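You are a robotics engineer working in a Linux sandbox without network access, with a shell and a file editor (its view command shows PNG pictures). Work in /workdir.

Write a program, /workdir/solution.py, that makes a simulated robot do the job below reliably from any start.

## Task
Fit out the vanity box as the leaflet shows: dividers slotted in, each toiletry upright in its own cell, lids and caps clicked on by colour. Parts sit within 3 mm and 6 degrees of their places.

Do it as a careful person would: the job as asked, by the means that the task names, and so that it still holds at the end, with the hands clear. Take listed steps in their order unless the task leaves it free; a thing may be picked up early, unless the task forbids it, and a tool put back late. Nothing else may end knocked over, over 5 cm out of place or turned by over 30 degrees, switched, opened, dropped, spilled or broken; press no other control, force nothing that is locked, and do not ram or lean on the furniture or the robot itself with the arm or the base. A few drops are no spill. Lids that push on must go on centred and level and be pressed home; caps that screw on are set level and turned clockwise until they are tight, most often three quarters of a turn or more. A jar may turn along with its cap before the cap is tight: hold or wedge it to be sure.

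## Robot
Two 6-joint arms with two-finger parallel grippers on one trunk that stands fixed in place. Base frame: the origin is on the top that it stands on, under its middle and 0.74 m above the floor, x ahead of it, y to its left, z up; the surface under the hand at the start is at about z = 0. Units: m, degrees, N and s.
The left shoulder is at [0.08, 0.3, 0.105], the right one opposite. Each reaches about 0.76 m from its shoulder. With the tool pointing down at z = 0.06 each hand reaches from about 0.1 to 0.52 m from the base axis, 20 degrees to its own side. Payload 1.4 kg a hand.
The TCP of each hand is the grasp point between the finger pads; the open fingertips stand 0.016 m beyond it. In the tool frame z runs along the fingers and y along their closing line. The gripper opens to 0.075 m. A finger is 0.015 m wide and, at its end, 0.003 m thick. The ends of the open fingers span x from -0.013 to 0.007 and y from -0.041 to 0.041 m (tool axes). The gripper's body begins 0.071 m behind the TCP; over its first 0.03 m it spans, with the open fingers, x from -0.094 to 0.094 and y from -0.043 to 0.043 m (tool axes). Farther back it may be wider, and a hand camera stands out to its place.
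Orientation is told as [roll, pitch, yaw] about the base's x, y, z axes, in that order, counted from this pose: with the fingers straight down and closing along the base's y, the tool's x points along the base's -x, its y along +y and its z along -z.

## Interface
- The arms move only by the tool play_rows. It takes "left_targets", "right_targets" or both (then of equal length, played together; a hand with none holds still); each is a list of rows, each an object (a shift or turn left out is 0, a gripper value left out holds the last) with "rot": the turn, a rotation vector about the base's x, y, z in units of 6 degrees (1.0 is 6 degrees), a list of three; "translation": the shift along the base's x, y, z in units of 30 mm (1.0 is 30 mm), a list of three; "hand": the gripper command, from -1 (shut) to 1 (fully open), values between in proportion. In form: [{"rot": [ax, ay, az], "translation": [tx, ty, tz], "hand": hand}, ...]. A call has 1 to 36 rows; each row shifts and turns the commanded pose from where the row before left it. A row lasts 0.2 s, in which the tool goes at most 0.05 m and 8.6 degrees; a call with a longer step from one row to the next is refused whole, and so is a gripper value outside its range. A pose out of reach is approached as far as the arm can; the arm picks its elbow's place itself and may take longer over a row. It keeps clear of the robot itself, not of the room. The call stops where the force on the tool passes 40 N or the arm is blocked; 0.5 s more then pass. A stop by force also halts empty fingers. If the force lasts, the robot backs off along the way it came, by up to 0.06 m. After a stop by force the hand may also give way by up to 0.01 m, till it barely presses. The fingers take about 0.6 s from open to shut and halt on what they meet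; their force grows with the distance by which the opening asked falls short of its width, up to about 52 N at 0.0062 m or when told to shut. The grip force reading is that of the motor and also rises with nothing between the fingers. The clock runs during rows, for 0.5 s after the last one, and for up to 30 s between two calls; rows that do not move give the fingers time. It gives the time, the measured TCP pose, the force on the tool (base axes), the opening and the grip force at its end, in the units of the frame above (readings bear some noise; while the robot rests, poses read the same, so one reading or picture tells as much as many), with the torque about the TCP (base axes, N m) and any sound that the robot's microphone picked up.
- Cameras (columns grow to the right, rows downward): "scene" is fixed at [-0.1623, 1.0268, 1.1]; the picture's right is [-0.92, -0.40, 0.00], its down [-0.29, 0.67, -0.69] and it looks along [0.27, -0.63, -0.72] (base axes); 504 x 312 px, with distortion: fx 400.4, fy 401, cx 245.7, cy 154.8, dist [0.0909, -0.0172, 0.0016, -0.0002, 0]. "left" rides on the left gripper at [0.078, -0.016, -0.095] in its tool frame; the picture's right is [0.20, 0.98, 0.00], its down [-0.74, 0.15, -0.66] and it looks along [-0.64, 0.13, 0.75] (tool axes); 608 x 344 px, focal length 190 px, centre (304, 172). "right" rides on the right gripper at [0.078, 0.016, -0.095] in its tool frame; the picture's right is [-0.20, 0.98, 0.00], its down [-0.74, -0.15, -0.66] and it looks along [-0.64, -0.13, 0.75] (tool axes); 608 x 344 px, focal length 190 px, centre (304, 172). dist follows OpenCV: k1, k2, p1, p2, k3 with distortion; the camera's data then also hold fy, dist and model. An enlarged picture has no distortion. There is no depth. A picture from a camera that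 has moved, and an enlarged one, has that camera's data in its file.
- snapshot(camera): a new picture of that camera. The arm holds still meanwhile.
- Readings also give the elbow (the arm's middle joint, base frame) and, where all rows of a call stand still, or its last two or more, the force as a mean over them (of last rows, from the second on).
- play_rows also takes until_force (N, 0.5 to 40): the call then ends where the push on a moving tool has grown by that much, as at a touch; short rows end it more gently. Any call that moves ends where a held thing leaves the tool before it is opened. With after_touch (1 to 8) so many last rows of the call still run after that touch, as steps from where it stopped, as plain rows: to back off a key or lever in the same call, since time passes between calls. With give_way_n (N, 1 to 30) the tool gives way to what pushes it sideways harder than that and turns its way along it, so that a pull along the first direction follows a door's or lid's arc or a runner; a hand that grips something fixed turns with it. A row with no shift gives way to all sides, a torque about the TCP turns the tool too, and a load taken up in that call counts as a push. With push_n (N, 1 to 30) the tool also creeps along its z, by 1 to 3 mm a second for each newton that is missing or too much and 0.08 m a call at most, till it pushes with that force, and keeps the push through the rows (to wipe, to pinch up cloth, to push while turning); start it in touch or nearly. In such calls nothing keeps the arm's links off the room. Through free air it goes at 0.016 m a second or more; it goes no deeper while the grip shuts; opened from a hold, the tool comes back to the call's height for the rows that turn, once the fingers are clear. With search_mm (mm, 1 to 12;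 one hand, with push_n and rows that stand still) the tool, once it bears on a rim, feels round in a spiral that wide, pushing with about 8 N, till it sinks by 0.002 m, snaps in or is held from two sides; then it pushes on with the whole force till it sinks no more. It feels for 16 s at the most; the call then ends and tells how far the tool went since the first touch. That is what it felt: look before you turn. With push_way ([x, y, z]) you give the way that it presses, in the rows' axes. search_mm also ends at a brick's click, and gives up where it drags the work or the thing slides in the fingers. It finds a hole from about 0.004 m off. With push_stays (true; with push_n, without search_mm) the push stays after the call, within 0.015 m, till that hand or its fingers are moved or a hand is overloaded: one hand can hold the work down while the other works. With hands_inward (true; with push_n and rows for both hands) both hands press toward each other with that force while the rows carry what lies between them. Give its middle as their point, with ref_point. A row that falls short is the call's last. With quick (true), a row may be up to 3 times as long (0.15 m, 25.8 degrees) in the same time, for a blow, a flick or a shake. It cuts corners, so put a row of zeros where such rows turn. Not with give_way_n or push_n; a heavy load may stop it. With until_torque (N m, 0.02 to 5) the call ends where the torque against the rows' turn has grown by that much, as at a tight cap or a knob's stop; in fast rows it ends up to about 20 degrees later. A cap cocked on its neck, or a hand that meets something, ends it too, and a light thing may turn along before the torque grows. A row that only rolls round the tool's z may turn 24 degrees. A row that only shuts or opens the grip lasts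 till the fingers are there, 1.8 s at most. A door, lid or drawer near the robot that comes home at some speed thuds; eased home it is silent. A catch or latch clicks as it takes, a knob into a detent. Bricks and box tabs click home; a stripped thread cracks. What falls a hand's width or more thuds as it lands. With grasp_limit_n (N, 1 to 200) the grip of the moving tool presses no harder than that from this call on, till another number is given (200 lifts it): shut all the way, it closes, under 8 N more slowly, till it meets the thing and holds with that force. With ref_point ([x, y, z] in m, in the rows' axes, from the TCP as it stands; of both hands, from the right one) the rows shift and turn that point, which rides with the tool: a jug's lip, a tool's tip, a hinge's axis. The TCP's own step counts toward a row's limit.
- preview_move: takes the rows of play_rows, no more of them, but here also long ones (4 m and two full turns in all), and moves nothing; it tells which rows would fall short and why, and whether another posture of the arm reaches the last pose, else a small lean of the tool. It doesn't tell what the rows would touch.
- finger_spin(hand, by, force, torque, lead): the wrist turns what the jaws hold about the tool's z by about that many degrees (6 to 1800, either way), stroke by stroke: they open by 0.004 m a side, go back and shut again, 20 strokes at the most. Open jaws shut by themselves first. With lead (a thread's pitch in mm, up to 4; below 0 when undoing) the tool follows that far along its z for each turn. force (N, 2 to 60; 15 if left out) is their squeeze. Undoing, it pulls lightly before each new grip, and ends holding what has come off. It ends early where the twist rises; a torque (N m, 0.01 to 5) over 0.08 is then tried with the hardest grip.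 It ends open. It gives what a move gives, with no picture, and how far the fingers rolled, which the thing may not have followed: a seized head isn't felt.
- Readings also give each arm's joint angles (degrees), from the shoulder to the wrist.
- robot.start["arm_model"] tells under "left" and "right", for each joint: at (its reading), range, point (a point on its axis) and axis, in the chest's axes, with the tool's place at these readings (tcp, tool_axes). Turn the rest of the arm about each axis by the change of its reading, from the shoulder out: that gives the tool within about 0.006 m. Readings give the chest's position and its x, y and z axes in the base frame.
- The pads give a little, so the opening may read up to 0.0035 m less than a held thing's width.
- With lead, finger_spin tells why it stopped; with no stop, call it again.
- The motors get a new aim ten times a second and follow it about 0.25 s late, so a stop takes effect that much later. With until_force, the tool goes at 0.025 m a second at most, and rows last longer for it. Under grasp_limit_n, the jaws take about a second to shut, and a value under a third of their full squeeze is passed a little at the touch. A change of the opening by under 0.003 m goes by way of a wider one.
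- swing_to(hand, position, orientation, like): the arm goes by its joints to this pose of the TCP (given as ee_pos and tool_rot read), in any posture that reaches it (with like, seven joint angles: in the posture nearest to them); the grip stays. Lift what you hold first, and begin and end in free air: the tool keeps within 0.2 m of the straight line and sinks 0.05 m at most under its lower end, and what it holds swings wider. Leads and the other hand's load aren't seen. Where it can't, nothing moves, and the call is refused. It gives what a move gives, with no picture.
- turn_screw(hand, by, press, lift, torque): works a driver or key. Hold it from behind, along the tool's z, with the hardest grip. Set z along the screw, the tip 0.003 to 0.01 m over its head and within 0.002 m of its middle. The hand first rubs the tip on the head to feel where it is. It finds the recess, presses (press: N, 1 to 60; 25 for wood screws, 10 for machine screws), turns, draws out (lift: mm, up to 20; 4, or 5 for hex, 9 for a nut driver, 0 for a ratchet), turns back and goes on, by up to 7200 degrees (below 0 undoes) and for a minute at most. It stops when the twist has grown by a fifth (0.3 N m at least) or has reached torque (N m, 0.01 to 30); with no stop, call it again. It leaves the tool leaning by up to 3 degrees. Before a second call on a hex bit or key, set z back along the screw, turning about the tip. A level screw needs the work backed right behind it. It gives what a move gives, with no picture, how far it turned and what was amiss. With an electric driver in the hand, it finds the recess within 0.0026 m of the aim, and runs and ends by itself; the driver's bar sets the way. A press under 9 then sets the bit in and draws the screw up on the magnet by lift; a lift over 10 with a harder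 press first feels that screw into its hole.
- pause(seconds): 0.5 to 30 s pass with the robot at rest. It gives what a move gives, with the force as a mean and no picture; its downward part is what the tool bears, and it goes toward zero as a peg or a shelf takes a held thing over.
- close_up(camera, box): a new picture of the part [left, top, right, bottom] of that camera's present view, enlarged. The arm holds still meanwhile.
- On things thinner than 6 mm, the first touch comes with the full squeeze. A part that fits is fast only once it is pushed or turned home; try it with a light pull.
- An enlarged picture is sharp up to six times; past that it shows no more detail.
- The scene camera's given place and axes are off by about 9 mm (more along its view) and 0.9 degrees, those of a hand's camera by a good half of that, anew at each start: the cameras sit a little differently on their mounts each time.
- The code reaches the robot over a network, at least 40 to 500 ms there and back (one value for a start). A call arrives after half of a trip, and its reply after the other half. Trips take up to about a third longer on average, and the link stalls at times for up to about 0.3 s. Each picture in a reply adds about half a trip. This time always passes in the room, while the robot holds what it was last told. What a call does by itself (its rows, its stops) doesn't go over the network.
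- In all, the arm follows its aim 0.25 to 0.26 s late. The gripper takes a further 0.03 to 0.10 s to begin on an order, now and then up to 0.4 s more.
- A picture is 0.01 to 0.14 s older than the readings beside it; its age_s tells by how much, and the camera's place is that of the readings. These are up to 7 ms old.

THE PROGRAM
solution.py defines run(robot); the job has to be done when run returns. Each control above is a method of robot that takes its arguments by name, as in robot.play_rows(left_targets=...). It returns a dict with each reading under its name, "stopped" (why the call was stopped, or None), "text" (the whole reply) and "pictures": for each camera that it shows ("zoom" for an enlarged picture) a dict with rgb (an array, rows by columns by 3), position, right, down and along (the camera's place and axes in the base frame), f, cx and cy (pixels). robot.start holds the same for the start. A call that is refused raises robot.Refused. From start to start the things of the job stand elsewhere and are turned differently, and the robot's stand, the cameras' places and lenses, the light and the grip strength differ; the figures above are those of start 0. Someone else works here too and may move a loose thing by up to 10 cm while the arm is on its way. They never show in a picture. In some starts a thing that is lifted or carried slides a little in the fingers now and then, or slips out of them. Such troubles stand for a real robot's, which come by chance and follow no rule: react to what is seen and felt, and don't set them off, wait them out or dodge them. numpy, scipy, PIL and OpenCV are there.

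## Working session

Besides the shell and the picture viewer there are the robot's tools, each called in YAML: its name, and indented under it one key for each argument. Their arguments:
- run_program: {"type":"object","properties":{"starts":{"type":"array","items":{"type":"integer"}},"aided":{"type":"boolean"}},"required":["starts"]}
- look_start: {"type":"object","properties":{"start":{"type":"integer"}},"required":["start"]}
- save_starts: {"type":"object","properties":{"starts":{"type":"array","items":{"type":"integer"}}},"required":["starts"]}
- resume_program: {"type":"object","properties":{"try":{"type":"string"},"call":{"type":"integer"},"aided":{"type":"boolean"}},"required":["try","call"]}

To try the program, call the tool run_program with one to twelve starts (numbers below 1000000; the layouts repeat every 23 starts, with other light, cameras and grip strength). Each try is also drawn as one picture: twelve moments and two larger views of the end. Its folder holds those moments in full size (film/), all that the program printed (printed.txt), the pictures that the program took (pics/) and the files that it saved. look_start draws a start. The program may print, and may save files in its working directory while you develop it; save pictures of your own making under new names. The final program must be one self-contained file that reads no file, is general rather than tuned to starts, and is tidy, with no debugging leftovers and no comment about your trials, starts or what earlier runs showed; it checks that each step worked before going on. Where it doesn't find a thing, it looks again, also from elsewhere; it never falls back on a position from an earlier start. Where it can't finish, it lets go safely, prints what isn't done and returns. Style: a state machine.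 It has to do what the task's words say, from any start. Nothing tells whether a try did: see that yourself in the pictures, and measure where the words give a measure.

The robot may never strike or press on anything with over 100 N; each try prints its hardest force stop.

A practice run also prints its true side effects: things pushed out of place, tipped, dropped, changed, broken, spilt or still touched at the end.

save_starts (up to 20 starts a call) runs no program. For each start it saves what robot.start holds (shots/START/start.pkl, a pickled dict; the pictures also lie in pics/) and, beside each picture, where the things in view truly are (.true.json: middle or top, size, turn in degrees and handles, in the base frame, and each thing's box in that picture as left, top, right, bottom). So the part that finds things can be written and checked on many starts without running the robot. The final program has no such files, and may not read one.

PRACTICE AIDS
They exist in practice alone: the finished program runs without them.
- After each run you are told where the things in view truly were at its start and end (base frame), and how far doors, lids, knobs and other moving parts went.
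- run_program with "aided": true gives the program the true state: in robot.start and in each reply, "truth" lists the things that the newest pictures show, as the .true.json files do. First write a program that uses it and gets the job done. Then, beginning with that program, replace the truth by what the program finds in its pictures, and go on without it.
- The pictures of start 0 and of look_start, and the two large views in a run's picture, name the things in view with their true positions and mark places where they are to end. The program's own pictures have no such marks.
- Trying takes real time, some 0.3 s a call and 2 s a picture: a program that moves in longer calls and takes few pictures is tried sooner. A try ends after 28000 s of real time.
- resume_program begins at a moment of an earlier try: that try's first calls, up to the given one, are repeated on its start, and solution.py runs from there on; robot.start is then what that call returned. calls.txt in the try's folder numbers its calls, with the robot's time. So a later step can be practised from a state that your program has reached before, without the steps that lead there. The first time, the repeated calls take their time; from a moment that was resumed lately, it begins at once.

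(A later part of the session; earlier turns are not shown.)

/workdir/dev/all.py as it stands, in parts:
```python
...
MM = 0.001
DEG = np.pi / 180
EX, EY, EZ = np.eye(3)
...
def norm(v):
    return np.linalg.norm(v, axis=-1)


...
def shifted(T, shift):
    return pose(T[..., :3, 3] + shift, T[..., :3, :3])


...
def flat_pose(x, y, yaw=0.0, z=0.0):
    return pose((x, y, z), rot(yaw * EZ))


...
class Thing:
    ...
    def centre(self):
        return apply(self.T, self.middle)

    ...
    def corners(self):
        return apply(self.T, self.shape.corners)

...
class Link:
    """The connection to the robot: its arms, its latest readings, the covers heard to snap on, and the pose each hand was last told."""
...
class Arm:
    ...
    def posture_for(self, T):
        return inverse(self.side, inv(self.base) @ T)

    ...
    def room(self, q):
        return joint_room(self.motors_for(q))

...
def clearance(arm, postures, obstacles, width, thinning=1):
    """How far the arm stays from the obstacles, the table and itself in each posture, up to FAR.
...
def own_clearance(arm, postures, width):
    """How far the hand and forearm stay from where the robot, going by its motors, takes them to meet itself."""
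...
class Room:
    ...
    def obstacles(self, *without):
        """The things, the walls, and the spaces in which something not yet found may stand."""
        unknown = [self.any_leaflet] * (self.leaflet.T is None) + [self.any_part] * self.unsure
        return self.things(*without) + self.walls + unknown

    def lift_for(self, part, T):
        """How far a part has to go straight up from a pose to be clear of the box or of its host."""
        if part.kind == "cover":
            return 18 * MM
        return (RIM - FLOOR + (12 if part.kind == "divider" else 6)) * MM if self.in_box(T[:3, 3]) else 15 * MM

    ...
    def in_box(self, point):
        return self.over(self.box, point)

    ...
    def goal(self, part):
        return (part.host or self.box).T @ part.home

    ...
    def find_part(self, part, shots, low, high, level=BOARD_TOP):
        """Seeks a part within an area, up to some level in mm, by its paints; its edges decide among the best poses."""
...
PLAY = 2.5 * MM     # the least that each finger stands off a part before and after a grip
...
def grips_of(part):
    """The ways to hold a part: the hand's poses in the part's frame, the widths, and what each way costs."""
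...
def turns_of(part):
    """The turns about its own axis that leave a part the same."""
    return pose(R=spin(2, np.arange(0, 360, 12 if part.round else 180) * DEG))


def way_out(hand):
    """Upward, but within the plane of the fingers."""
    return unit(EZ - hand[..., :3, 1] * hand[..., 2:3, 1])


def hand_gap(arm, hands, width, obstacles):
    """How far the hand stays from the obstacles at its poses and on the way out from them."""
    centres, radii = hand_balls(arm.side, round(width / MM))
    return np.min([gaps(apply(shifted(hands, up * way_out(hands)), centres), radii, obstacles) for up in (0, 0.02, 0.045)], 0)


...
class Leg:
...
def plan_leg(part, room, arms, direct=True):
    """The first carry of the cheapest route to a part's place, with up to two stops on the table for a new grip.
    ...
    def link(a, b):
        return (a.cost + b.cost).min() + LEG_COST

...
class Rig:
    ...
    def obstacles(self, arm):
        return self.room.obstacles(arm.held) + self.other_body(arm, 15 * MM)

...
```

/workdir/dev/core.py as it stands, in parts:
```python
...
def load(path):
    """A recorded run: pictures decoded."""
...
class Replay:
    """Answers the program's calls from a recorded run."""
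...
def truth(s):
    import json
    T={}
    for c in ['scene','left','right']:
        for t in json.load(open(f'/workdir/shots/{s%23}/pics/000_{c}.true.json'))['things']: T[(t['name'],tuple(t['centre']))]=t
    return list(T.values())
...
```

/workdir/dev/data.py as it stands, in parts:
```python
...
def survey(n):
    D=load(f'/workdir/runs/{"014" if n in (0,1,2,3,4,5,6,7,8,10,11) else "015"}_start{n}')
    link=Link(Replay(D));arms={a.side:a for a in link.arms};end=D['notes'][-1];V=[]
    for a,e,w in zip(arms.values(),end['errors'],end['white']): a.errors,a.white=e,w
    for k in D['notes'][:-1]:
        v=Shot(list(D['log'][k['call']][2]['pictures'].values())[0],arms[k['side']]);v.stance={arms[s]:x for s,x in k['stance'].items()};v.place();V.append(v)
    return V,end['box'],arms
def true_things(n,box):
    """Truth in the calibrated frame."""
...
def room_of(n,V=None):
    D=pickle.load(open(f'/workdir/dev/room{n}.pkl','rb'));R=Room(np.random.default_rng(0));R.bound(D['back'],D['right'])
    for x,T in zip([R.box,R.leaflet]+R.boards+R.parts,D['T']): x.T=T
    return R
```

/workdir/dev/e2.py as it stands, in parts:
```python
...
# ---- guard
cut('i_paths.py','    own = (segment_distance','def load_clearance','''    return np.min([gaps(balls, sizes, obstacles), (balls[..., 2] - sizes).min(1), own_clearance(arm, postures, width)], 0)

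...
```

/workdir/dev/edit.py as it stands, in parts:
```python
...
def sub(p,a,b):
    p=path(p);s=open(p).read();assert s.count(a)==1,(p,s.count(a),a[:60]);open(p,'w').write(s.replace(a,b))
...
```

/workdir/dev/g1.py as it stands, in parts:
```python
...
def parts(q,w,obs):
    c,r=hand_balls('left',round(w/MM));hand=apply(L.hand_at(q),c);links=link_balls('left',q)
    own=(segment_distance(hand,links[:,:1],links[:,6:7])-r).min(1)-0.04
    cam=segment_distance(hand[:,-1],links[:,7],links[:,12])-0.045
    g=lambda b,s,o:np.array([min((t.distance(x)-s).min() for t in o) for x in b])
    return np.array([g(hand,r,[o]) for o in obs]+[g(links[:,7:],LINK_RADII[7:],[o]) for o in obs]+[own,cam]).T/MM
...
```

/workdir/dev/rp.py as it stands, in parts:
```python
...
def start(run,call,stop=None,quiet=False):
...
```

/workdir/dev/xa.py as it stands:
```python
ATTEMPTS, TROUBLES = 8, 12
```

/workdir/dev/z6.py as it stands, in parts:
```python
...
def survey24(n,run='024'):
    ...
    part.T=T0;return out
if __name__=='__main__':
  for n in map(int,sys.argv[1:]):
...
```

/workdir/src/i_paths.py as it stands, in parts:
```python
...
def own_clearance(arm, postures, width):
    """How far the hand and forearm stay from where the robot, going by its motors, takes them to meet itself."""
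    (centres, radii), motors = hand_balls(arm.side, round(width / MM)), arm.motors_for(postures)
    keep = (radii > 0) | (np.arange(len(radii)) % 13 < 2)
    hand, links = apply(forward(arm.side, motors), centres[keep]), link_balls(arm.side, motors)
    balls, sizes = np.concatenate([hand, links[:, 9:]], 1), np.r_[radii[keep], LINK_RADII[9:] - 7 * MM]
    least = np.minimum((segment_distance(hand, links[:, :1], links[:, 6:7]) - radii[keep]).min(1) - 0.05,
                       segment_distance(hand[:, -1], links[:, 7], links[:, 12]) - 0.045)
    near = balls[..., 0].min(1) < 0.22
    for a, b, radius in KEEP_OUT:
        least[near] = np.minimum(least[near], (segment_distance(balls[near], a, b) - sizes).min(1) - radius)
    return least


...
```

```bash
cd /workdir/dev && cat > p2.py <<'E'
from data import *
def setup(n):
    D=load(f'/workdir/runs/{"014" if n in (0,1,2,3,4,5,6,7,8,10,11) else "015"}_start{n}');link=Link(Replay(D));arms=link.arms
    for a,e in zip(arms,D['notes'][-1]['errors']): a.errors=e
    R=room_of(n);b,P,M=true_things(n,R.box.T);R.box.T=b.T;R.unsure=False
    for p,q in zip(R.parts[4:],P[4:]):
        if q.T is not None:
            p.T=q.T;z=p.corners[:,2].min();p.T=shifted(p.T,EZ*((0.008 if z>0.004 else 0)-z))
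    return R,arms
if __name__=='__main__':
    n=int(sys.argv[1]);R,arms=setup(n)
    for p in R.parts:
        if p.name==sys.argv[2]: break
        p.T=R.goal(p)
    print(p.name,p.centre,p.T[:3,2],p.size, [ (q.name,q.centre.round(3)) for q in R.parts if q.T is not None and not R.in_box(q.centre)])
    print([b.centre for b in R.boards],R.right)
    grips=grips_of(p);poses=p.T@turns_of(p);hands=(poses@grips[0][:,None]);lift=R.lift_for(p,p.T)
    for arm in arms:
        H=hands.reshape(-1,4,4);g=np.repeat(np.arange(len(grips[0])),len(poses))
        w=(H[:,2,2]<-0.42)&(np.abs(H[:,2,1])<0.45);H=H[w];g=g[w]
        ends=shifted(H,np.array([-3*MM,lift])[:,None,None]*way_out(H));spare=arm.room(arm.posture_for(ends)).min(0)
        ok=spare>1.5*DEG;print(arm.side,len(H),ok.sum())
        if not ok.any(): continue
        H=H[ok];g=g[ok];spare=spare[ok];q=arm.posture_for(H);op=grips[1][0]+2*PLAY
        berth=own_clearance(arm,q,op+2*PLAY);below=clearance(arm,q,[],op);bes=hand_gap(arm,H,op,R.obstacles(p,p.host,*R.boards))
        for k in np.argsort(-berth)[:25]:
            print(f'berth {berth[k]/MM:.0f} below {below[k]/MM:.1f} beside {bes[k]/MM:.0f} spare {spare[k]/DEG:.0f} z{H[k,:3,2].round(2)} x{H[k,:3,0].round(2)} q{(q[k]/DEG).round()} h {grips[0][g[k]][2,3]/MM:.1f}')
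E
python p2.py 10 "face clay lid"
```

```text
face clay lid [ 0.161 -0.345  0.007] [-0.002 -0.001 -1.   ] [0.045 0.045 0.013] [('face clay lid', array([ 0.161, -0.345,  0.007]))]
[array([0.363, 0.481, 0.009]), array([ 0.348, -0.176,  0.004])] -0.49202284460290235
left 960 40
berth 5 below -17.5 beside 19 spare 12 z[-0.36 -0.74 -0.57] x[ 0.25  0.51 -0.82] q[ 74.  62.  48.  22.  56. -27.] h -0.3
berth 5 below -19.0 beside 19 spare 12 z[-0.36 -0.74 -0.57] x[ 0.25  0.51 -0.82] q[ 74.  62.  49.  22.  56. -27.] h 1.2
berth 5 below -20.5 beside 19 spare 13 z[-0.36 -0.74 -0.57] x[ 0.25  0.51 -0.82] q[ 74.  62.  49.  22.  56. -27.] h 2.7
berth 5 below -22.0 beside 19 spare 13 z[-0.36 -0.74 -0.57] x[ 0.25  0.51 -0.82] q[ 74.  62.  49.  21.  56. -27.] h 4.2
berth 0 below -22.0 beside 16 spare 26 z[-0.2  -0.79 -0.57] x[ 0.14  0.55 -0.82] q[ 76.  56.  61.  10.  67. -16.] h 4.2
berth 0 below -20.5 beside 16 spare 25 z[-0.2  -0.79 -0.57] x[ 0.14  0.55 -0.82] q[ 76.  56.  61.  10.  67. -16.] h 2.7
berth 0 below -19.0 beside 16 spare 25 z[-0.2  -0.79 -0.57] x[ 0.14  0.55 -0.82] q[ 76.  56.  61.  11.  67. -16.] h 1.2
berth 0 below -17.5 beside 16 spare 25 z[-0.2  -0.79 -0.57] x[ 0.14  0.55 -0.82] q[ 76.  56.  60.  11.  67. -16.] h -0.3
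berth -7 below -21.9 beside 10 spare 32 z[-0.03 -0.82 -0.57] x[ 0.02  0.57 -0.82] q[78. 54. 67.  5. 78. -7.] h 4.2
berth -7 below -20.4 beside 10 spare 32 z[-0.03 -0.82 -0.57] x[ 0.02  0.57 -0.82] q[78. 53. 67.  5. 78. -7.] h 2.7
berth -8 below -18.9 beside 10 spare 31 z[-0.03 -0.82 -0.57] x[ 0.02  0.57 -0.82] q[78. 53. 67.  5. 78. -7.] h 1.2
berth -8 below -17.4 beside 10 spare 31 z[-0.03 -0.82 -0.57] x[ 0.02  0.57 -0.82] q[78. 53. 66.  5. 78. -7.] h -0.3
berth -9 below -6.7 beside 10 spare 5 z[-0.03 -0.71 -0.71] x[ 0.03  0.71 -0.71] q[79. 63. 42. 30. 80. -9.] h 2.7
berth -10 below -7.1 beside 10 spare 5 z[-0.03 -0.71 -0.71] x[ 0.03  0.71 -0.71] q[79. 63. 42. 30. 80. -9.] h 1.2
berth -10 below -7.5 beside 10 spare 4 z[-0.03 -0.71 -0.71] x[ 0.03  0.71 -0.71] q[79. 63. 42. 30. 80. -9.] h -0.3
berth -10 below -7.8 beside 10 spare 4 z[-0.03 -0.71 -0.71] x[ 0.03  0.71 -0.71] q[79. 63. 41. 31. 80. -9.] h -1.8
berth -14 below -21.9 beside -1 spare 33 z[ 0.14 -0.81 -0.57] x[-0.1   0.56 -0.82] q[81. 53. 68.  3. 90.  1.] h 4.2
berth -15 below -20.4 beside -1 spare 33 z[ 0.14 -0.81 -0.57] x[-0.1   0.56 -0.82] q[81. 53. 68.  3. 90.  1.] h 2.7
berth -15 below -18.9 beside -1 spare 33 z[ 0.14 -0.81 -0.57] x[-0.1   0.56 -0.82] q[81. 52. 68.  4. 90.  1.] h 1.2
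berth -16 below -17.4 beside -1 spare 33 z[ 0.14 -0.81 -0.57] x[-0.1   0.56 -0.82] q[81. 52. 68.  4. 90.  1.] h -0.3
berth -17 below -14.6 beside -1 spare 8 z[ 0.12 -0.7  -0.71] x[-0.12  0.7  -0.71] q[81. 62. 45. 28. 90.  1.] h 2.7
berth -17 below -15.0 beside -1 spare 7 z[ 0.12 -0.7  -0.71] x[-0.12  0.7  -0.71] q[81. 62. 44. 28. 90.  1.] h 1.2
berth -18 below -15.4 beside -1 spare 7 z[ 0.12 -0.7  -0.71] x[-0.12  0.7  -0.71] q[81. 62. 44. 28. 90.  1.] h -0.3
berth -18 below -15.8 beside -1 spare 7 z[ 0.12 -0.7  -0.71] x[-0.12  0.7  -0.71] q[81. 62. 44. 29. 90.  1.] h -1.8
berth -22 below -22.1 beside -18 spare 31 z[ 0.3  -0.76 -0.57] x[-0.21  0.53 -0.82] q[ 84.  54.  66.   5. 102.  10.] h 4.2
right 960 552
berth 31 below -33.0 beside -37 spare 10 z[-0.31  0.76 -0.57] x[-0.21  0.53  0.82] q[-51.  37. 123.  74.  76.  10.] h 4.2
berth 31 below -31.5 beside -37 spare 10 z[-0.31  0.76 -0.57] x[-0.21  0.53  0.82] q[-51.  37. 123.  75.  76.  10.] h 2.7
berth 31 below -30.0 beside -37 spare 10 z[-0.31  0.76 -0.57] x[-0.21  0.53  0.82] q[-51.  37. 123.  75.  76.  10.] h 1.2
berth 30 below -28.5 beside -37 spare 10 z[-0.31  0.76 -0.57] x[-0.21  0.53  0.82] q[-51.  36. 123.  75.  76.  10.] h -0.3
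berth 30 below -12.8 beside -24 spare 15 z[-0.26  0.66 -0.71] x[-0.26  0.66  0.71] q[-50.  27. 128.  69.  78.  13.] h 2.7
berth 30 below -11.3 beside -24 spare 15 z[-0.26  0.66 -0.71] x[-0.26  0.66  0.71] q[-50.  27. 128.  70.  78.  13.] h 1.2
berth 29 below -9.8 beside -24 spare 14 z[-0.26  0.66 -0.71] x[-0.26  0.66  0.71] q[-50.  26. 128.  70.  78.  13.] h -0.3
berth 29 below -8.3 beside -24 spare 14 z[-0.26  0.66 -0.71] x[-0.26  0.66  0.71] q[-50.  26. 128.  70.  78.  13.] h -1.8
berth 28 below -33.0 beside -20 spare 9 z[-0.46  0.68 -0.57] x[-0.32  0.48  0.82] q[-44.  39. 120.  76.  80.   8.] h 4.2
berth 27 below -31.5 beside -20 spare 8 z[-0.46  0.68 -0.57] x[-0.32  0.48  0.82] q[-44.  38. 120.  77.  80.   8.] h 2.7
berth 27 below -3.8 beside -7 spare 19 z[-0.21  0.53 -0.82] x[-0.3   0.76  0.57] q[-49.  16. 133.  65.  79.  16.] h 1.5
berth 27 below -2.3 beside -7 spare 19 z[-0.21  0.53 -0.82] x[-0.3   0.76  0.57] q[-49.  16. 133.  65.  79.  16.] h -0.0
berth 27 below -0.8 beside -7 spare 18 z[-0.21  0.53 -0.82] x[-0.3   0.76  0.57] q[-49.  16. 133.  65.  79.  16.] h -1.5
berth 27 below 0.7 beside -7 spare 18 z[-0.21  0.53 -0.82] x[-0.3   0.76  0.57] q[-49.  16. 133.  66.  79.  16.] h -3.0
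berth 27 below -30.0 beside -20 spare 8 z[-0.46  0.68 -0.57] x[-0.32  0.48  0.82] q[-44.  38. 120.  77.  80.   8.] h 1.2
berth 27 below -28.5 beside -20 spare 8 z[-0.46  0.68 -0.57] x[-0.32  0.48  0.82] q[-44.  38. 120.  77.  80.   8.] h -0.3
berth 25 below -12.9 beside -9 spare 13 z[-0.39  0.59 -0.71] x[-0.39  0.59  0.71] q[-43.  29. 125.  71.  81.  10.] h 2.7
berth 24 below -11.4 beside -9 spare 13 z[-0.39  0.59 -0.71] x[-0.39  0.59  0.71] q[-43.  28. 125.  71.  81.  10.] h 1.2
berth 24 below -32.9 beside -46 spare 13 z[-0.14  0.81 -0.57] x[-0.1   0.57  0.82] q[-59.  35. 126.  72.  73.  13.] h 4.2
berth 24 below -9.9 beside -9 spare 13 z[-0.39  0.59 -0.71] x[-0.39  0.59  0.71] q[-43.  28. 125.  72.  81.  10.] h -0.3
berth 24 below -8.4 beside -9 spare 12 z[-0.39  0.59 -0.71] x[-0.39  0.59  0.71] q[-43.  28. 125.  72.  81.  10.] h -1.8
berth 24 below -31.4 beside -46 spare 12 z[-0.14  0.81 -0.57] x[-0.1   0.57  0.82] q[-59.  35. 126.  72.  73.  13.] h 2.7
berth 24 below -29.9 beside -46 spare 12 z[-0.14  0.81 -0.57] x[-0.1   0.57  0.82] q[-59.  35. 126.  73.  73.  13.] h 1.2
berth 23 below -28.4 beside -46 spare 12 z[-0.14  0.81 -0.57] x[-0.1   0.57  0.82] q[-59.  34. 126.  73.  73.  13.] h -0.3
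berth 23 below -33.1 beside 2 spare 7 z[-0.59  0.57 -0.57] x[-0.41  0.4   0.82] q[-36.  40. 118.  78.  84.   5.] h 4.2
```

```bash
cd /workdir && cat src/d_shapes.py | sed -n 1,200p; cat dev/z2.py; cat dev/xc.py
```

```text
# ---------------------------------------------------------------- the box and its parts (mm; origin in the middle of the foot)

FLOOR, RIM = 10.0, 46.0
COLUMN, ROW = 63.0, 57.0


def box_shape():
    inner, wall, pitch = (92, 83), (96, 87), (COLUMN, ROW)
    solids = [cuboid((-wall[0], wall[0]), (-wall[1], wall[1]), (0, FLOOR - 0.1), "wood"),
              cuboid((-inner[0], inner[0]), (-inner[1], inner[1]), (1, FLOOR), "felt")]
    for s in (-1, 1):
        solids.append(cuboid((s * wall[0], s * 104), (-95, 95), (0, RIM), "wood"))
        solids.append(cuboid((-wall[0], wall[0]), (s * wall[1], s * 95), (0, RIM), "wood"))
        for axis, piece in itertools.product((0, 1), (0, 1, 2)):
            corners = []
            for z, slot in ((FLOOR - 0.1, 6), (RIM - 6.5, 6), (RIM, 9.6)):
                end, a, b = wall[1 - axis], (pitch[1 - axis] - slot) / 2, (pitch[1 - axis] + slot) / 2
                ranges = [(s * inner[axis], s * wall[axis]), ((-end, -b), (-a, a), (b, end))[piece]]
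                corners.append(cuboid(ranges[axis], ranges[1 - axis], (z,), "wood")[0])
            solids.append((np.vstack(corners), "wood"))
    return Blocks(solids)


def divider_shape(length, pitch, notches_up):
    notched, whole = ((17, 34), (0, 17)) if notches_up else ((0, 17), (17, 34))
    end, a, b = length / 2, pitch / 2 - 3, pitch / 2 + 3
    return Blocks([cuboid((-end, end), (-2.5, 2.5), whole, "ply")]
                  + [cuboid(span, (-2.5, 2.5), notched, "ply") for span in ((-end, -b), (-a, a), (b, end))])


def turned_shape(*bands):
    """A Lathe from its outline, foot first, as (radius, height, paint from there on); both ends are bevelled."""
    (foot, _, paint), (top, height, top_paint) = bands[0], bands[-1]
    return Lathe([(0, 0, paint), (foot - 1.5, 0, paint), (foot, 1.5, paint), *bands[1:-1],
                  (top, height - 1.3, bands[-2][2]), (top - 1.3, height, top_paint), (0, height, None)])


def bottle_shape(paint, height, collar, neck):
    shoulder, neck_foot = height - 24, height - 11
    return turned_shape((21.5, 0, paint), (21.5, 0.38 * shoulder, "label"), (21.5, 0.94 * shoulder, paint),
                        (21.5, shoulder, paint), (collar, neck_foot, paint), (neck, neck_foot, "white"),
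                        (neck, height, "white"))


def pot_shape(paint, filling, radius):
    return Lathe([(0, 0, paint), (radius - 1.5, 0, paint), (radius, 1.5, paint), (radius, 12, "label"),
                  (radius, 43.5, paint), (radius, 46.5, paint), (radius - 3.6, 46.5, paint), (radius - 3.6, 53.7, paint),
                  (radius - 4.9, 55, paint), (radius - 6, 55, filling), (0, 55, None)])


def cover_shape(paint, radius, height, bore, depth):
    return Lathe([(0, depth, paint), (bore, depth, paint), (bore, 0, paint), (radius, 0, paint),
                  (radius, height - 1.5, paint), (radius - 1.5, height, paint), (0, height, None)])


class Part(Thing):
    """A thing that goes into the box.

    kind is "divider", "round", "carton" or "cover"; home is its pose in the box's frame, or for a cover in that of
    its host; band is the range of heights (mm) at which the fingers can hold it. Where only the print tells its top from
    its foot, lettering holds points (columns, rows, 3) that are printed on while those opposite in height are blank.
    shunned lists the arms and poses of their hands with which handling it went wrong, missed_at the points at which
    it was thought to be but could not be taken.
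    """

    def __init__(self, name, kind, shape, paint, home, band, host=None, lettering=None):
        super().__init__(name, shape, None, paint)
        self.kind, self.home, self.band, self.host = kind, home, band, host
        self.lettering, self.top_known = lettering, lettering is None
        self.round = isinstance(shape, Lathe)
        self.size = shape.bounds[1] - shape.bounds[0]
        self.weight = {"divider": 0.15, "cover": 0.05}.get(kind, 0.8)
        self.cover, self.placed, self.lost, self.attempts = None, False, False, 0
        self.shunned, self.missed_at = [], []
        if host:
            host.cover = self
        rolls = (0, 90) if kind == "carton" else (0,)
        self.rests = [UPRIGHT] + [(tilt, play, roll) for roll in rolls for tilt, play in ((90, 0), (45, 35))]
        self.rests += [(180, 0, 0)] * (kind != "carton") + [(160, 15, 0)] * (kind == "cover")

    def reversed(self, T):
        """The pose T with top and foot exchanged."""
        return T @ pose(2 * self.middle, spin(0, np.pi))

    def wear_cover(self):
        """Once its cover is on, the two are one solid."""
        seat = self.cover.home[2, 3] / MM
        top = [(r, seat + z, paint) for r, z, paint in self.cover.shape.profile[3:]]
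        body = [node for node in self.shape.profile if node[1] < seat - 0.1]
        self.shape, self.cover.T = Lathe(body + top), None
        self.middle, self.reach, self.size = np.mean(self.shape.bounds, 0), self.shape.reach, np.ptp(self.shape.bounds, axis=0)
        if top[0][0] == body[-1][0]:
            self.band = (self.band[0], top[-1][1])


def leaflet_parts():
    """The parts in the leaflet's order. The box's front is at its -y; columns and rows count from the middle cell."""
    def cell(column, row, yaw=0):
        return flat_pose(column * COLUMN * MM, row * ROW * MM, yaw * DEG, FLOOR * MM)

    def cover(name, host, shape, seat):
        return Part(name, "cover", shape, host.paint, pose(seat * MM * EZ), (0, shape.bounds[1][2] / MM), host)

    def lettering(columns, low, high):
        return np.array([[(x, y, z) for z in np.arange(low, high)] for x, y in columns]) * MM

    def carton(name, paint, height, column):
        stripes = [cuboid((-24.8, 24.8), (-21.55, 21.55), (z - 1.8, z + 1.8), "any") for z in (4, height - 4)]
        shape = Blocks([cuboid((-25, 25), (-21.5, 21.5), (0, height), paint)] + stripes)
        columns = itertools.product(np.r_[-20:-14, 15:21], (-21.5, 21.5))
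        return Part(name, "carton", shape, paint, cell(column, 0), (10, height), None, lettering(columns, 0.64 * height - 6, 0.64 * height + 6))

    long, short = divider_shape(191, COLUMN, True), divider_shape(173, ROW, False)
    dividers = [Part("long divider", "divider", long, "ply", cell(0, s / 2), (14, 34)) for s in (1, -1)]
    dividers += [Part("short divider", "divider", short, "ply", cell(s / 2, 0, 90), (14, 34)) for s in (-1, 1)]
    rose = Part("rose water bottle", "round", bottle_shape("pink", 84, 12, 8), "pink", cell(-1, 1), (15, 60))
    oil = Part("hair oil bottle", "round", bottle_shape("green", 94, 13, 9.5), "green", cell(0, 1), (15, 70))
    talc = Part("talc tin", "round", turned_shape((22.5, 0, "yellow"), (22.5, 86, "yellow"), (16.3, 94, "yellow"),
                                                  (14, 94, "steel"), (14, 102, "steel")), "yellow", cell(1, 1), (20, 86))
    caps = [cover("hair oil cap", oil, cover_shape("green", 13.3, 19, 10.5, 13), 83),
            cover("rose water cap", rose, cover_shape("pink", 11.8, 19, 9, 13), 73)]
    tub_shape = turned_shape((22, 0, "white"), (22, 69.5, "white"), (23, 69.5, "white"), (23, 79, "white"))
    tub = Part("cotton bud tub", "round", tub_shape, "white", cell(-1, 0), (15, 68), None,
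               lettering(22 * spin(2, np.arange(0, 360, 5) * DEG)[:, :2, 0], 48, 67))
    cartons = [carton("sandal soap carton", "orange", 66, 0), carton("henna carton", "purple", 76, 1)]
    pots, lids = [], []
    for column, name, paint, filling, radius in ((-1, "cold cream", "blue", "snow", 23.5), (0, "balm", "red", "balm", 21.5),
                                                 (1, "face clay", "black", "clay", 22.5)):
        pots.append(Part(name + " pot", "round", pot_shape(paint, filling, radius), paint, cell(column, -1), (12, 46.5)))
        pots[-1].cues = [paint, filling]
        lids.append(cover(name + " lid", pots[-1], cover_shape(paint, radius, 13, radius - 3, 9), 46.5))
    return dividers + [rose, oil, talc] + caps + [tub] + cartons + pots + lids


# ---------------------------------------------------------------- what else stands on the table (mm)

BOARD_TOP = 8.0
RACK_SLOTS = (-130, -80, -30, 20)


def board_shape(with_rails):
    rails = [cuboid((x + s * 3, x + s * 7), (-90, 90), (BOARD_TOP, 18), "any") for x in RACK_SLOTS for s in (-1, 1)]
    return Blocks([cuboid((-160, 160), (-135, 135), (0, BOARD_TOP), "board")] + rails * with_rails)


def leaflet_shape():
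    """A sheet that leans back on a prop."""
    def prism(outline, half_width, paint):
        return np.array([(x, y, z) for x, z in outline for y in (-half_width, half_width)]) * MM, paint

    return Blocks([prism(((0, 7), (149, 264), (152, 262), (3, 5)), 210, "paper"),
                   prism(((2, 0), (150, 258), (200, 0)), 195, "any")])


def slab(name, x, y, z):
    return Thing(name, Blocks([cuboid(x, y, z, "any")]), np.eye(4))


def post(x, y, radius, height):
    return Thing("stand", Lathe([(0, 0, "any"), (radius, 0, "any"), (radius, height, "any"), (0, height, None)]), flat_pose(x, y))


# ---------------------------------------------------------------- the robot's own shape (mm, in the tool's frame)

# A finger, level by level: z, its far and near edge in x, its inner and outer face in y from the pad.
FINGER_LEVELS = np.array([(16, -4.1, 7, 0, 2.6), (3, -15, 7.4, 0, 4.7), (-12, -27.2, 7.5, 0.6, 7.2),
                          (-35, -47.6, 8.4, 1.9, 15.8), (-50, -71.3, 6.3, 4.1, 24.4), (-61, -94, 5.6, 3, 26.2)])
FINGERS = {s: Blocks([(np.array([(x, s * y, z) for z, far, near, *ys in pair for x in (far, near) for y in ys]) * MM, "black")
                      for pair in zip(FINGER_LEVELS, FINGER_LEVELS[1:])]) for s in (-1, 1)}
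SLIDES = {s: Blocks([cuboid((-44, 7), (s * 26, -s * 42), (-68, -59), "any")]) for s in (-1, 1)}
PALM = Blocks([cuboid((-85, 9), (-44, 44), (-83, -62), "any"), cuboid((-72, -14), (-30, 30), (-190, -83), "any")])
FINGERTIP = np.array([(x, 0, FINGER_LEVELS[0, 0]) for x in FINGER_LEVELS[0, 1:3]]) * MM
WIDEST = 0.075


def hand_things(side, T, width):
    """The fingers, then the rest of the hand that its own camera sees."""
    jaws = {s: T @ pose(s * width / 2 * EY) for s in (-1, 1)}
    return ([Thing("finger", FINGERS[s], jaws[s]) for s in (-1, 1)]
            + [Thing("slide", SLIDES[SIDES[side]], jaws[SIDES[side]]), Thing("palm", PALM, T)])


@lru_cache(maxsize=None)
def hand_balls(side, width_mm):
    """Centres and radii of balls that cover the hand; on the fingers they are mere points."""
    balls = []
    for z in (16, 12, 8, 4, 0, -4, -8, -12, -17, -22, -28, -35, -42, -50, -56, -61, -68):
        far, near, inner, outer = (np.interp(-z, -FINGER_LEVELS[:, 0], FINGER_LEVELS[:, k]) for k in range(1, 5))
        section = [(x, outer) for x in np.linspace(far, near, int((near - far) / (6 - z / 8)) + 2)]
        section += [(x, inner) for x in np.linspace(far, near, 3)]
        balls += [(x, s * (width_mm / 2 + y), z, 0) for x, y in section for s in (-1, 1)]
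    balls += [(x, y, -70, 14) for x in np.linspace(-76, -4, 5) for y in np.linspace(-32, 32, 5)]
    balls += [(-44, 0, z, 32) for z in (-105, -135, -165)]
    balls += [(x, -SIDES[side] * 9, -116, 12) for x in (0, 20, 40, 60)] + [(86, -SIDES[side] * 18, -104, 20)]
    balls = np.array(balls) * MM
    return balls[:, :3], balls[:, 3]
from core import *
import re,collections
P=pickle.load(open('/workdir/runs/025_start0/probe.pkl','rb'))
B=[];C=collections.Counter()
for side,what,line,om,text in P:
    m=re.search(r'\(row (\d+): ([^;]*); short by ([\d.]+) m and ([\d.]+)',text)
    if not m: C[what,text[:30]]+=1;B.append((side,what,line,om,None,None,None));continue
    k=int(m[1])-11
    C[what,m[2],k>0]+=1
    if k>0: B.append((side,what,line,om,k,m[2],float(m[3])))
if __name__=='__main__':
  for k,v in C.items(): print(k,v)
  for what,key in (('mast','body'),('other','other'),('own','')):
    R=[]
    for side,w,line,om,k,why,sh in B:
        if w==what and k and key in why:
            T=line[k];q=inverse(side,T);c,r=hand_balls(side,75);h=apply(T,c);L=link_balls(side,q)
            if what=='mast': d=norm(h[:,:2])-r;dl=norm(L[:,:2])-LINK_RADII
            else:
                O=link_balls(side,q)[:7] if what=='own' else link_balls('left' if side=='right' else 'right',om)
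                d=(cdist(h,O)-LINK_RADII[:len(O)]).min(1)-r;dl=(cdist(L[9:],O)-LINK_RADII[:len(O)]).min(1)-LINK_RADII[9:]
            j=d.argmin()
            R.append((d.min()/MM,dl.min()/MM,dl.argmin(),*c[j]/MM,h[j,2]/MM,sh/MM,T[2,3]/MM,np.degrees(np.arctan2(h[j,1],h[j,0]))))
    R=np.array(R);print(what,len(R),np.percentile(np.minimum(R[:,0],R[:,1]),[0,5,25,50,75,95,100]))
    if what=='mast': print(R[np.argsort(np.minimum(R[:,0],R[:,1]))][::8].round())

def run(robot):
    import re
    job = Job(robot); rng = np.random.default_rng(5)
    job.wake()
    out = []
    for arm in job.arms:
        arm.errors = np.zeros(24)
    for arm in job.arms:
        other = job.rig.other(arm); s = SIDES[arm.side]
        for what, count in (('mast', 330), ('other', 170), ('own', 200)):
            n = 0
            while n < count:
                if what == 'mast':
                    a, r, z = rng.uniform(-2.0, 2.0), rng.uniform(0.09, 0.25), (rng.uniform(0, 0.06) if n % 3 else rng.uniform(0.06, 0.35))
                    c = np.zeros(3)
                elif what == 'other':
                    a, r, z = s * rng.uniform(-0.2, 1.9), rng.uniform(0.09, 0.22), (rng.uniform(0, 0.06) if n % 3 else rng.uniform(0.06, 0.25))
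                    c = np.array([0.06, -0.3 * s, 0])
                else:
                    a, r, z = rng.uniform(-1.8, 1.8), rng.uniform(0.10, 0.25), (rng.uniform(0, 0.06) if n % 3 else rng.uniform(0.06, 0.25))
                    c = np.array([0.06, 0.3 * s, 0])
                way = -np.array([np.cos(a), np.sin(a), 0])
                T = tool_pose(c - r * way + z * EZ, rng.uniform(-np.pi, np.pi), rng.normal(0, 0.45), rng.normal(0, 0.1))
                line = np.array([shifted(T, d * way) for d in np.arange(0, 24) * 4 * MM])
                q = inverse(arm.side, line)
                ok = joint_room(q) > 2 * DEG
                if not ok[:14].all(): continue
                line, q = line[ok], q[ok]
                obs = job.room.stands[:2] if what == 'mast' else other.body(other.posture, 0.075) if what == 'other' else []
                centres, radii = hand_balls(arm.side, 75)
                balls = np.concatenate([apply(line, centres), link_balls(arm.side, q)[:, 3:]], 1)
                g = gaps(balls, np.r_[radii, LINK_RADII[3:]], obs) if obs else own_clearance(arm, q, 0.075) + 0.012
                if g[0] < (0.04 if obs else 0.03) or g[-1] > -0.0 or (obs and own_clearance(arm, q, 0.075).min() < 0.01): continue
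                up = inverse(arm.side, shifted(line[0], 0.08 * EZ - 0.05 * way))
                if not joint_room(up) > 0: continue
                keys = forward(arm.side, np.linspace(arm.motors, up, 11)[1:])
                poses = np.array([job.rig.link.aims[arm.side], *keys, *line])
                try:
                    text = robot.preview_move(**{arm.side + '_targets': rows_for(poses)})['text']
                except robot.Refused as e:
                    text = 'refused'
                n += 1
                out.append((arm.side, what, line, other.motors, text))
    pickle.dump(out, open('probe.pkl', 'wb'))
```

```bash
cd /workdir/dev && python - <<'E'
from p2 import *
for n in range(23):
    R,arms=setup(n)
    T=truth(n)
    print(n,len(T),[ (p.name,p.T[2,2].round(2), any(t['name']==p.name for t in T)) for p in R.parts if p.kind=='cover' and p.T is not None and p.T[2,2]<0.95],[p.name for p in R.parts if p.T is None])
E
```

```text
0 16 [('rose water cap', np.float64(0.0), True)] ['face clay lid']
1 16 [] []
2 16 [] []
3 16 [('rose water cap', np.float64(0.91), True)] []
4 16 [('rose water cap', np.float64(0.91), True)] []
5 16 [('rose water cap', np.float64(0.89), True)] []
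6 16 [] []
7 16 [] []
8 16 [] []
9 16 [('hair oil cap', np.float64(0.26), False)] []
10 16 [('face clay lid', np.float64(-1.0), False)] ['cold cream lid']
11 16 [('face clay lid', np.float64(-0.78), False)] []
12 16 [('rose water cap', np.float64(-1.0), True), ('face clay lid', np.float64(0.94), False)] []
13 16 [] []
14 16 [] []
15 16 [] []
16 16 [] ['cold cream lid']
17 16 [] []
18 16 [('rose water cap', np.float64(-0.06), False), ('face clay lid', np.float64(0.95), False)] ['cold cream lid']
19 16 [] []
20 16 [] []
21 16 [] []
22 16 [] []
```

```bash
cd /workdir/dev && python - <<'E'
from p2 import *
R,arms=setup(10)
for p in R.parts:
    if p.name=='face clay lid': break
    p.T=R.goal(p)
p.T=flat_pose(0.161,-0.345,0,0)
for xy in [(0.161,-0.345),(0.15,-0.33),(0.14,-0.31),(0.13,-0.30),(0.14,-0.36),(0.12,-0.40),(0.15,-0.25),(0.13,-0.2),(0.10,-0.15),(0.10,-0.08),(0.12,0.0)]:
    p.T=flat_pose(*xy,0,0)
    leg=plan_leg(p,R,arms)
    if not leg: print(xy,'FAIL');continue
    berth=own_clearance(leg.arm,leg.arm.posture_for(np.array([leg.start,leg.end])@leg.grip),leg.width+2*PLAY)/MM
    print(xy,leg.arm.side,leg.final,np.round(leg.note,1),berth.round(),(leg.start@leg.grip)[:3,2].round(2))
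allp=[]
for n in range(23):
    for t in truth(n):
        if 'lid' in t['name'] or 'cap' in t['name']:
            pos=np.array(t.get('middle',t.get('position',[0,0,0])))[:2]
            d=norm(pos-[0.06,-0.3]);m=norm(pos)
            if d<0.14 or m<0.15: print(n,t['name'],pos,round(d,3),round(m,3))
E
```

```text
(0.161, -0.345) right False [13.9  4.4  1.9] [ 12. 141.] [ 0.  0. -1.]
(0.15, -0.33) right False [16.2  6.4  1.9] [  9. 114.] [-0.14  0.24 -0.96]
(0.14, -0.31) right True [16.2  6.3  1.9] [  2. 110.] [-0.38  0.43 -0.82]
(0.13, -0.3) FAIL
(0.14, -0.36) FAIL
(0.12, -0.4) right True [13.7  5.6  1.9] [  9. 110.] [-0.52 -0.23 -0.82]
(0.15, -0.25) right True [9.2 2.7 1.9] [ 25. 110.] [-0.52  0.23 -0.82]
(0.13, -0.2) left True [8.8 2.4 1.9] [ 27. 167.] [-0.38 -0.43 -0.82]
(0.1, -0.15) left True [6.5 2.2 1.9] [ 26. 134.] [ 0.  0. -1.]
(0.1, -0.08) left True [6.3 2.1 1.9] [ 49. 134.] [ 0.  0. -1.]
(0.12, 0.0) left True [6.3 2.1 1.9] [ 36. 134.] [ 0.  0. -1.]
0 rose water cap [0 0] 0.306 0.0
0 hair oil cap [0 0] 0.306 0.0
1 rose water cap [0 0] 0.306 0.0
1 hair oil cap [0 0] 0.306 0.0
2 rose water cap [0 0] 0.306 0.0
2 hair oil cap [0 0] 0.306 0.0
3 rose water cap [0 0] 0.306 0.0
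3 hair oil cap [0 0] 0.306 0.0
4 rose water cap [0 0] 0.306 0.0
4 hair oil cap [0 0] 0.306 0.0
5 rose water cap [0 0] 0.306 0.0
5 hair oil cap [0 0] 0.306 0.0
6 rose water cap [0 0] 0.306 0.0
6 hair oil cap [0 0] 0.306 0.0
7 rose water cap [0 0] 0.306 0.0
7 hair oil cap [0 0] 0.306 0.0
8 rose water cap [0 0] 0.306 0.0
8 hair oil cap [0 0] 0.306 0.0
9 rose water cap [0 0] 0.306 0.0
9 cold cream lid [0 0] 0.306 0.0
10 rose water cap [0 0] 0.306 0.0
10 hair oil cap [0 0] 0.306 0.0
11 rose water cap [0 0] 0.306 0.0
11 hair oil cap [0 0] 0.306 0.0
11 cold cream lid [0 0] 0.306 0.0
12 rose water cap [0 0] 0.306 0.0
12 hair oil cap [0 0] 0.306 0.0
13 rose water cap [0 0] 0.306 0.0
13 hair oil cap [0 0] 0.306 0.0
14 rose water cap [0 0] 0.306 0.0
14 hair oil cap [0 0] 0.306 0.0
15 rose water cap [0 0] 0.306 0.0
15 hair oil cap [0 0] 0.306 0.0
16 rose water cap [0 0] 0.306 0.0
16 hair oil cap [0 0] 0.306 0.0
17 rose water cap [0 0] 0.306 0.0
17 hair oil cap [0 0] 0.306 0.0
17 cold cream lid [0 0] 0.306 0.0
18 hair oil cap [0 0] 0.306 0.0
18 balm lid [0 0] 0.306 0.0
19 rose water cap [0 0] 0.306 0.0
19 hair oil cap [0 0] 0.306 0.0
20 rose water cap [0 0] 0.306 0.0
20 hair oil cap [0 0] 0.306 0.0
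21 rose water cap [0 0] 0.306 0.0
21 hair oil cap [0 0] 0.306 0.0
22 rose water cap [0 0] 0.306 0.0
22 hair oil cap [0 0] 0.306 0.0
```

```bash
cd /workdir/dev && cat > e1.py <<'E'
from edit import *
sub('i_paths.py',"- radii[keep]).min(1) - 0.05,","- radii[keep]).min(1) - 0.045,")
E
python e1.py; cat hooks.py; cat > z9.py <<'E'
from z6 import *
import time
for n in map(int,sys.argv[1:]):
    job,V=survey24(n);room=job.room;old={p:p.centre for p in room.parts}
    for p in room.parts[4:]: p.T=None; p.missed_at=[]
    t=time.time()
    for part in sorted(room.parts, key=lambda part: (part.kind == "cover", part.paint == "white", -part.reach)):
        if part.T is None: room.find_part(part,V,*room.table)
    print(n,round(time.time()-t),[(p.name,None if p.T is None else p.centre.round(3),old[p].round(3)) for p in room.parts if p.T is None or norm(p.centre-old[p])>0.005],flush=True)
E
cd /workdir && ./build.sh dev dev/xa.py && cd dev && (python z9.py 46 47 48 49 > z9a.txt 2>&1 & python z9.py 50 51 52 53 > z9b.txt 2>&1; wait; cat z9a.txt z9b.txt)
```

```text
# ---- development hooks
U6 = np.r_[[1e3] * 3, [1 / DEG] * 3]
LINES = []
def say(*a):
    t = REC.log[-1][2]['t'] if 'REC' in globals() and REC.log and not isinstance(REC.log[-1][2], str) and 't' in REC.log[-1][2] else 0
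    with np.printoptions(suppress=True, linewidth=200): LINES.append(f"[{len(REC.log) + OFFSET0 if 'REC' in globals() else 0}] " + ' '.join(map(str, a)))
OFFSET0 = 0
def true_error(job, part):
    tr = job.rig.link.reading.get('truth')
    if not tr: return ''
    tr = tr['things'] if isinstance(tr, dict) else tr
    box = [t for t in tr if t['name'] == 'vanity box']; mine = [t for t in tr if t['name'] == part.name]
    if box: job.true_box = flat_pose(*box[0]['centre'][:2], box[0]['yaw'] * DEG)
    if not mine or not hasattr(job, 'true_box'): return 'no truth'
    want = apply((part.host.home @ part.home) if part.host else part.home, part.middle)
    e = min((apply(inv(job.true_box), np.array(t['centre'])) - want for t in mine), key=norm)
    return f'TRUE {(e / MM).round(1)}'
STATES = {}
def checkpoint(job, state):
    import pickle
    room = job.room; things = [room.box, room.leaflet] + room.boards + room.parts
    leg = job.leg and {**job.leg.__dict__, 'arm': job.arms.index(job.leg.arm)}
    STATES[len(REC.log) + OFFSET0] = pickle.dumps(dict(state=state.__name__, T=[x.T for x in things], back=room.back, right=room.right, unsure=room.unsure,
        parts=[(p.placed, p.attempts, p.top_known, p.lost) for p in room.parts], witness=job.witness and job.arms.index(job.witness), snaps=(job.rig.link.snaps, job.snaps), part=job.part and room.parts.index(job.part), leg=leg, seen=getattr(job, 'seen', None),
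        arms=[dict(errors=a.errors, white=a.white, given_mount=a.given_mount, focal=a.focal, centre=a.centre, size=a.size, drift=a.drift, hold=a.hold, held=a.held and room.parts.index(a.held)) for a in job.arms],
        aims=job.rig.link.aims, reading={k: v for k, v in job.rig.link.reading.items() if k not in ('pictures', 'truth')}))
    say('==', state.__name__, f"t={job.rig.link.reading['t']:.0f}")
    open('say.txt', 'w').write('\n'.join(LINES))
def restore(robot, S):
    class Proxy:
        Refused = robot.Refused
        start = {**S['reading'], 'pictures': {s: dict(position=[0, 0, 0], right=EX, down=EY, along=EZ, f=1, cx=1, cy=1, rgb=np.zeros((2, 2, 3))) for s in SIDES}}
        def __getattr__(s, n): return getattr(robot, n)
    job = Job(Proxy()); room = job.room; room.bound(S['back'], S['right']); room.unsure = S['unsure']
    for x, T in zip([room.box, room.leaflet] + room.boards + room.parts, S['T']): x.T = T
    for p, x in zip(room.parts, S['parts']): p.placed, p.attempts, p.top_known, p.lost = (*x, p.top_known, False)[:4]
    for p in room.parts:
        if p.host and p.placed: p.host.wear_cover()
    job.witness = None if S.get('witness') is None else job.arms[S['witness']]; job.rig.link.snaps, job.snaps = S.get('snaps', (0, 0))
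    for a, d in zip(job.arms, S['arms']): a.__dict__.update(d); a.held = None if d['held'] is None else room.parts[d['held']]
    job.rig.link.aims = S['aims']; job.part = None if S['part'] is None else room.parts[S['part']]; job.seen = S['seen']
    if S['leg']: job.leg = Leg.__new__(Leg); job.leg.__dict__.update(S['leg']); job.leg.arm = job.arms[S['leg']['arm']]
    return job, getattr(job, S['state'])

def resumed(robot, folder, call):
    global OFFSET0
    import pickle
    OFFSET0 = call
    return restore(robot, pickle.loads(pickle.load(open(f'/workdir/runs/{folder}/log.pkl', 'rb'))['states'][call]))
46 51 [('face clay lid', array([ 0.174, -0.201,  0.015]), array([ 0.172, -0.203,  0.021]))]
47 53 []
48 55 [('hair oil bottle', array([0.46 , 0.307, 0.047]), array([0.46 , 0.307, 0.055])), ('hair oil cap', array([ 0.288, -0.106,  0.018]), array([ 0.287, -0.107,  0.023]))]
49 50 [('face clay lid', array([ 0.191, -0.443,  0.013]), array([ 0.643, -0.235,  0.013]))]
50 51 []
51 53 []
52 52 [('hair oil cap', array([ 0.321, -0.326,  0.023]), array([ 0.32 , -0.327,  0.018]))]
53 47 []
```

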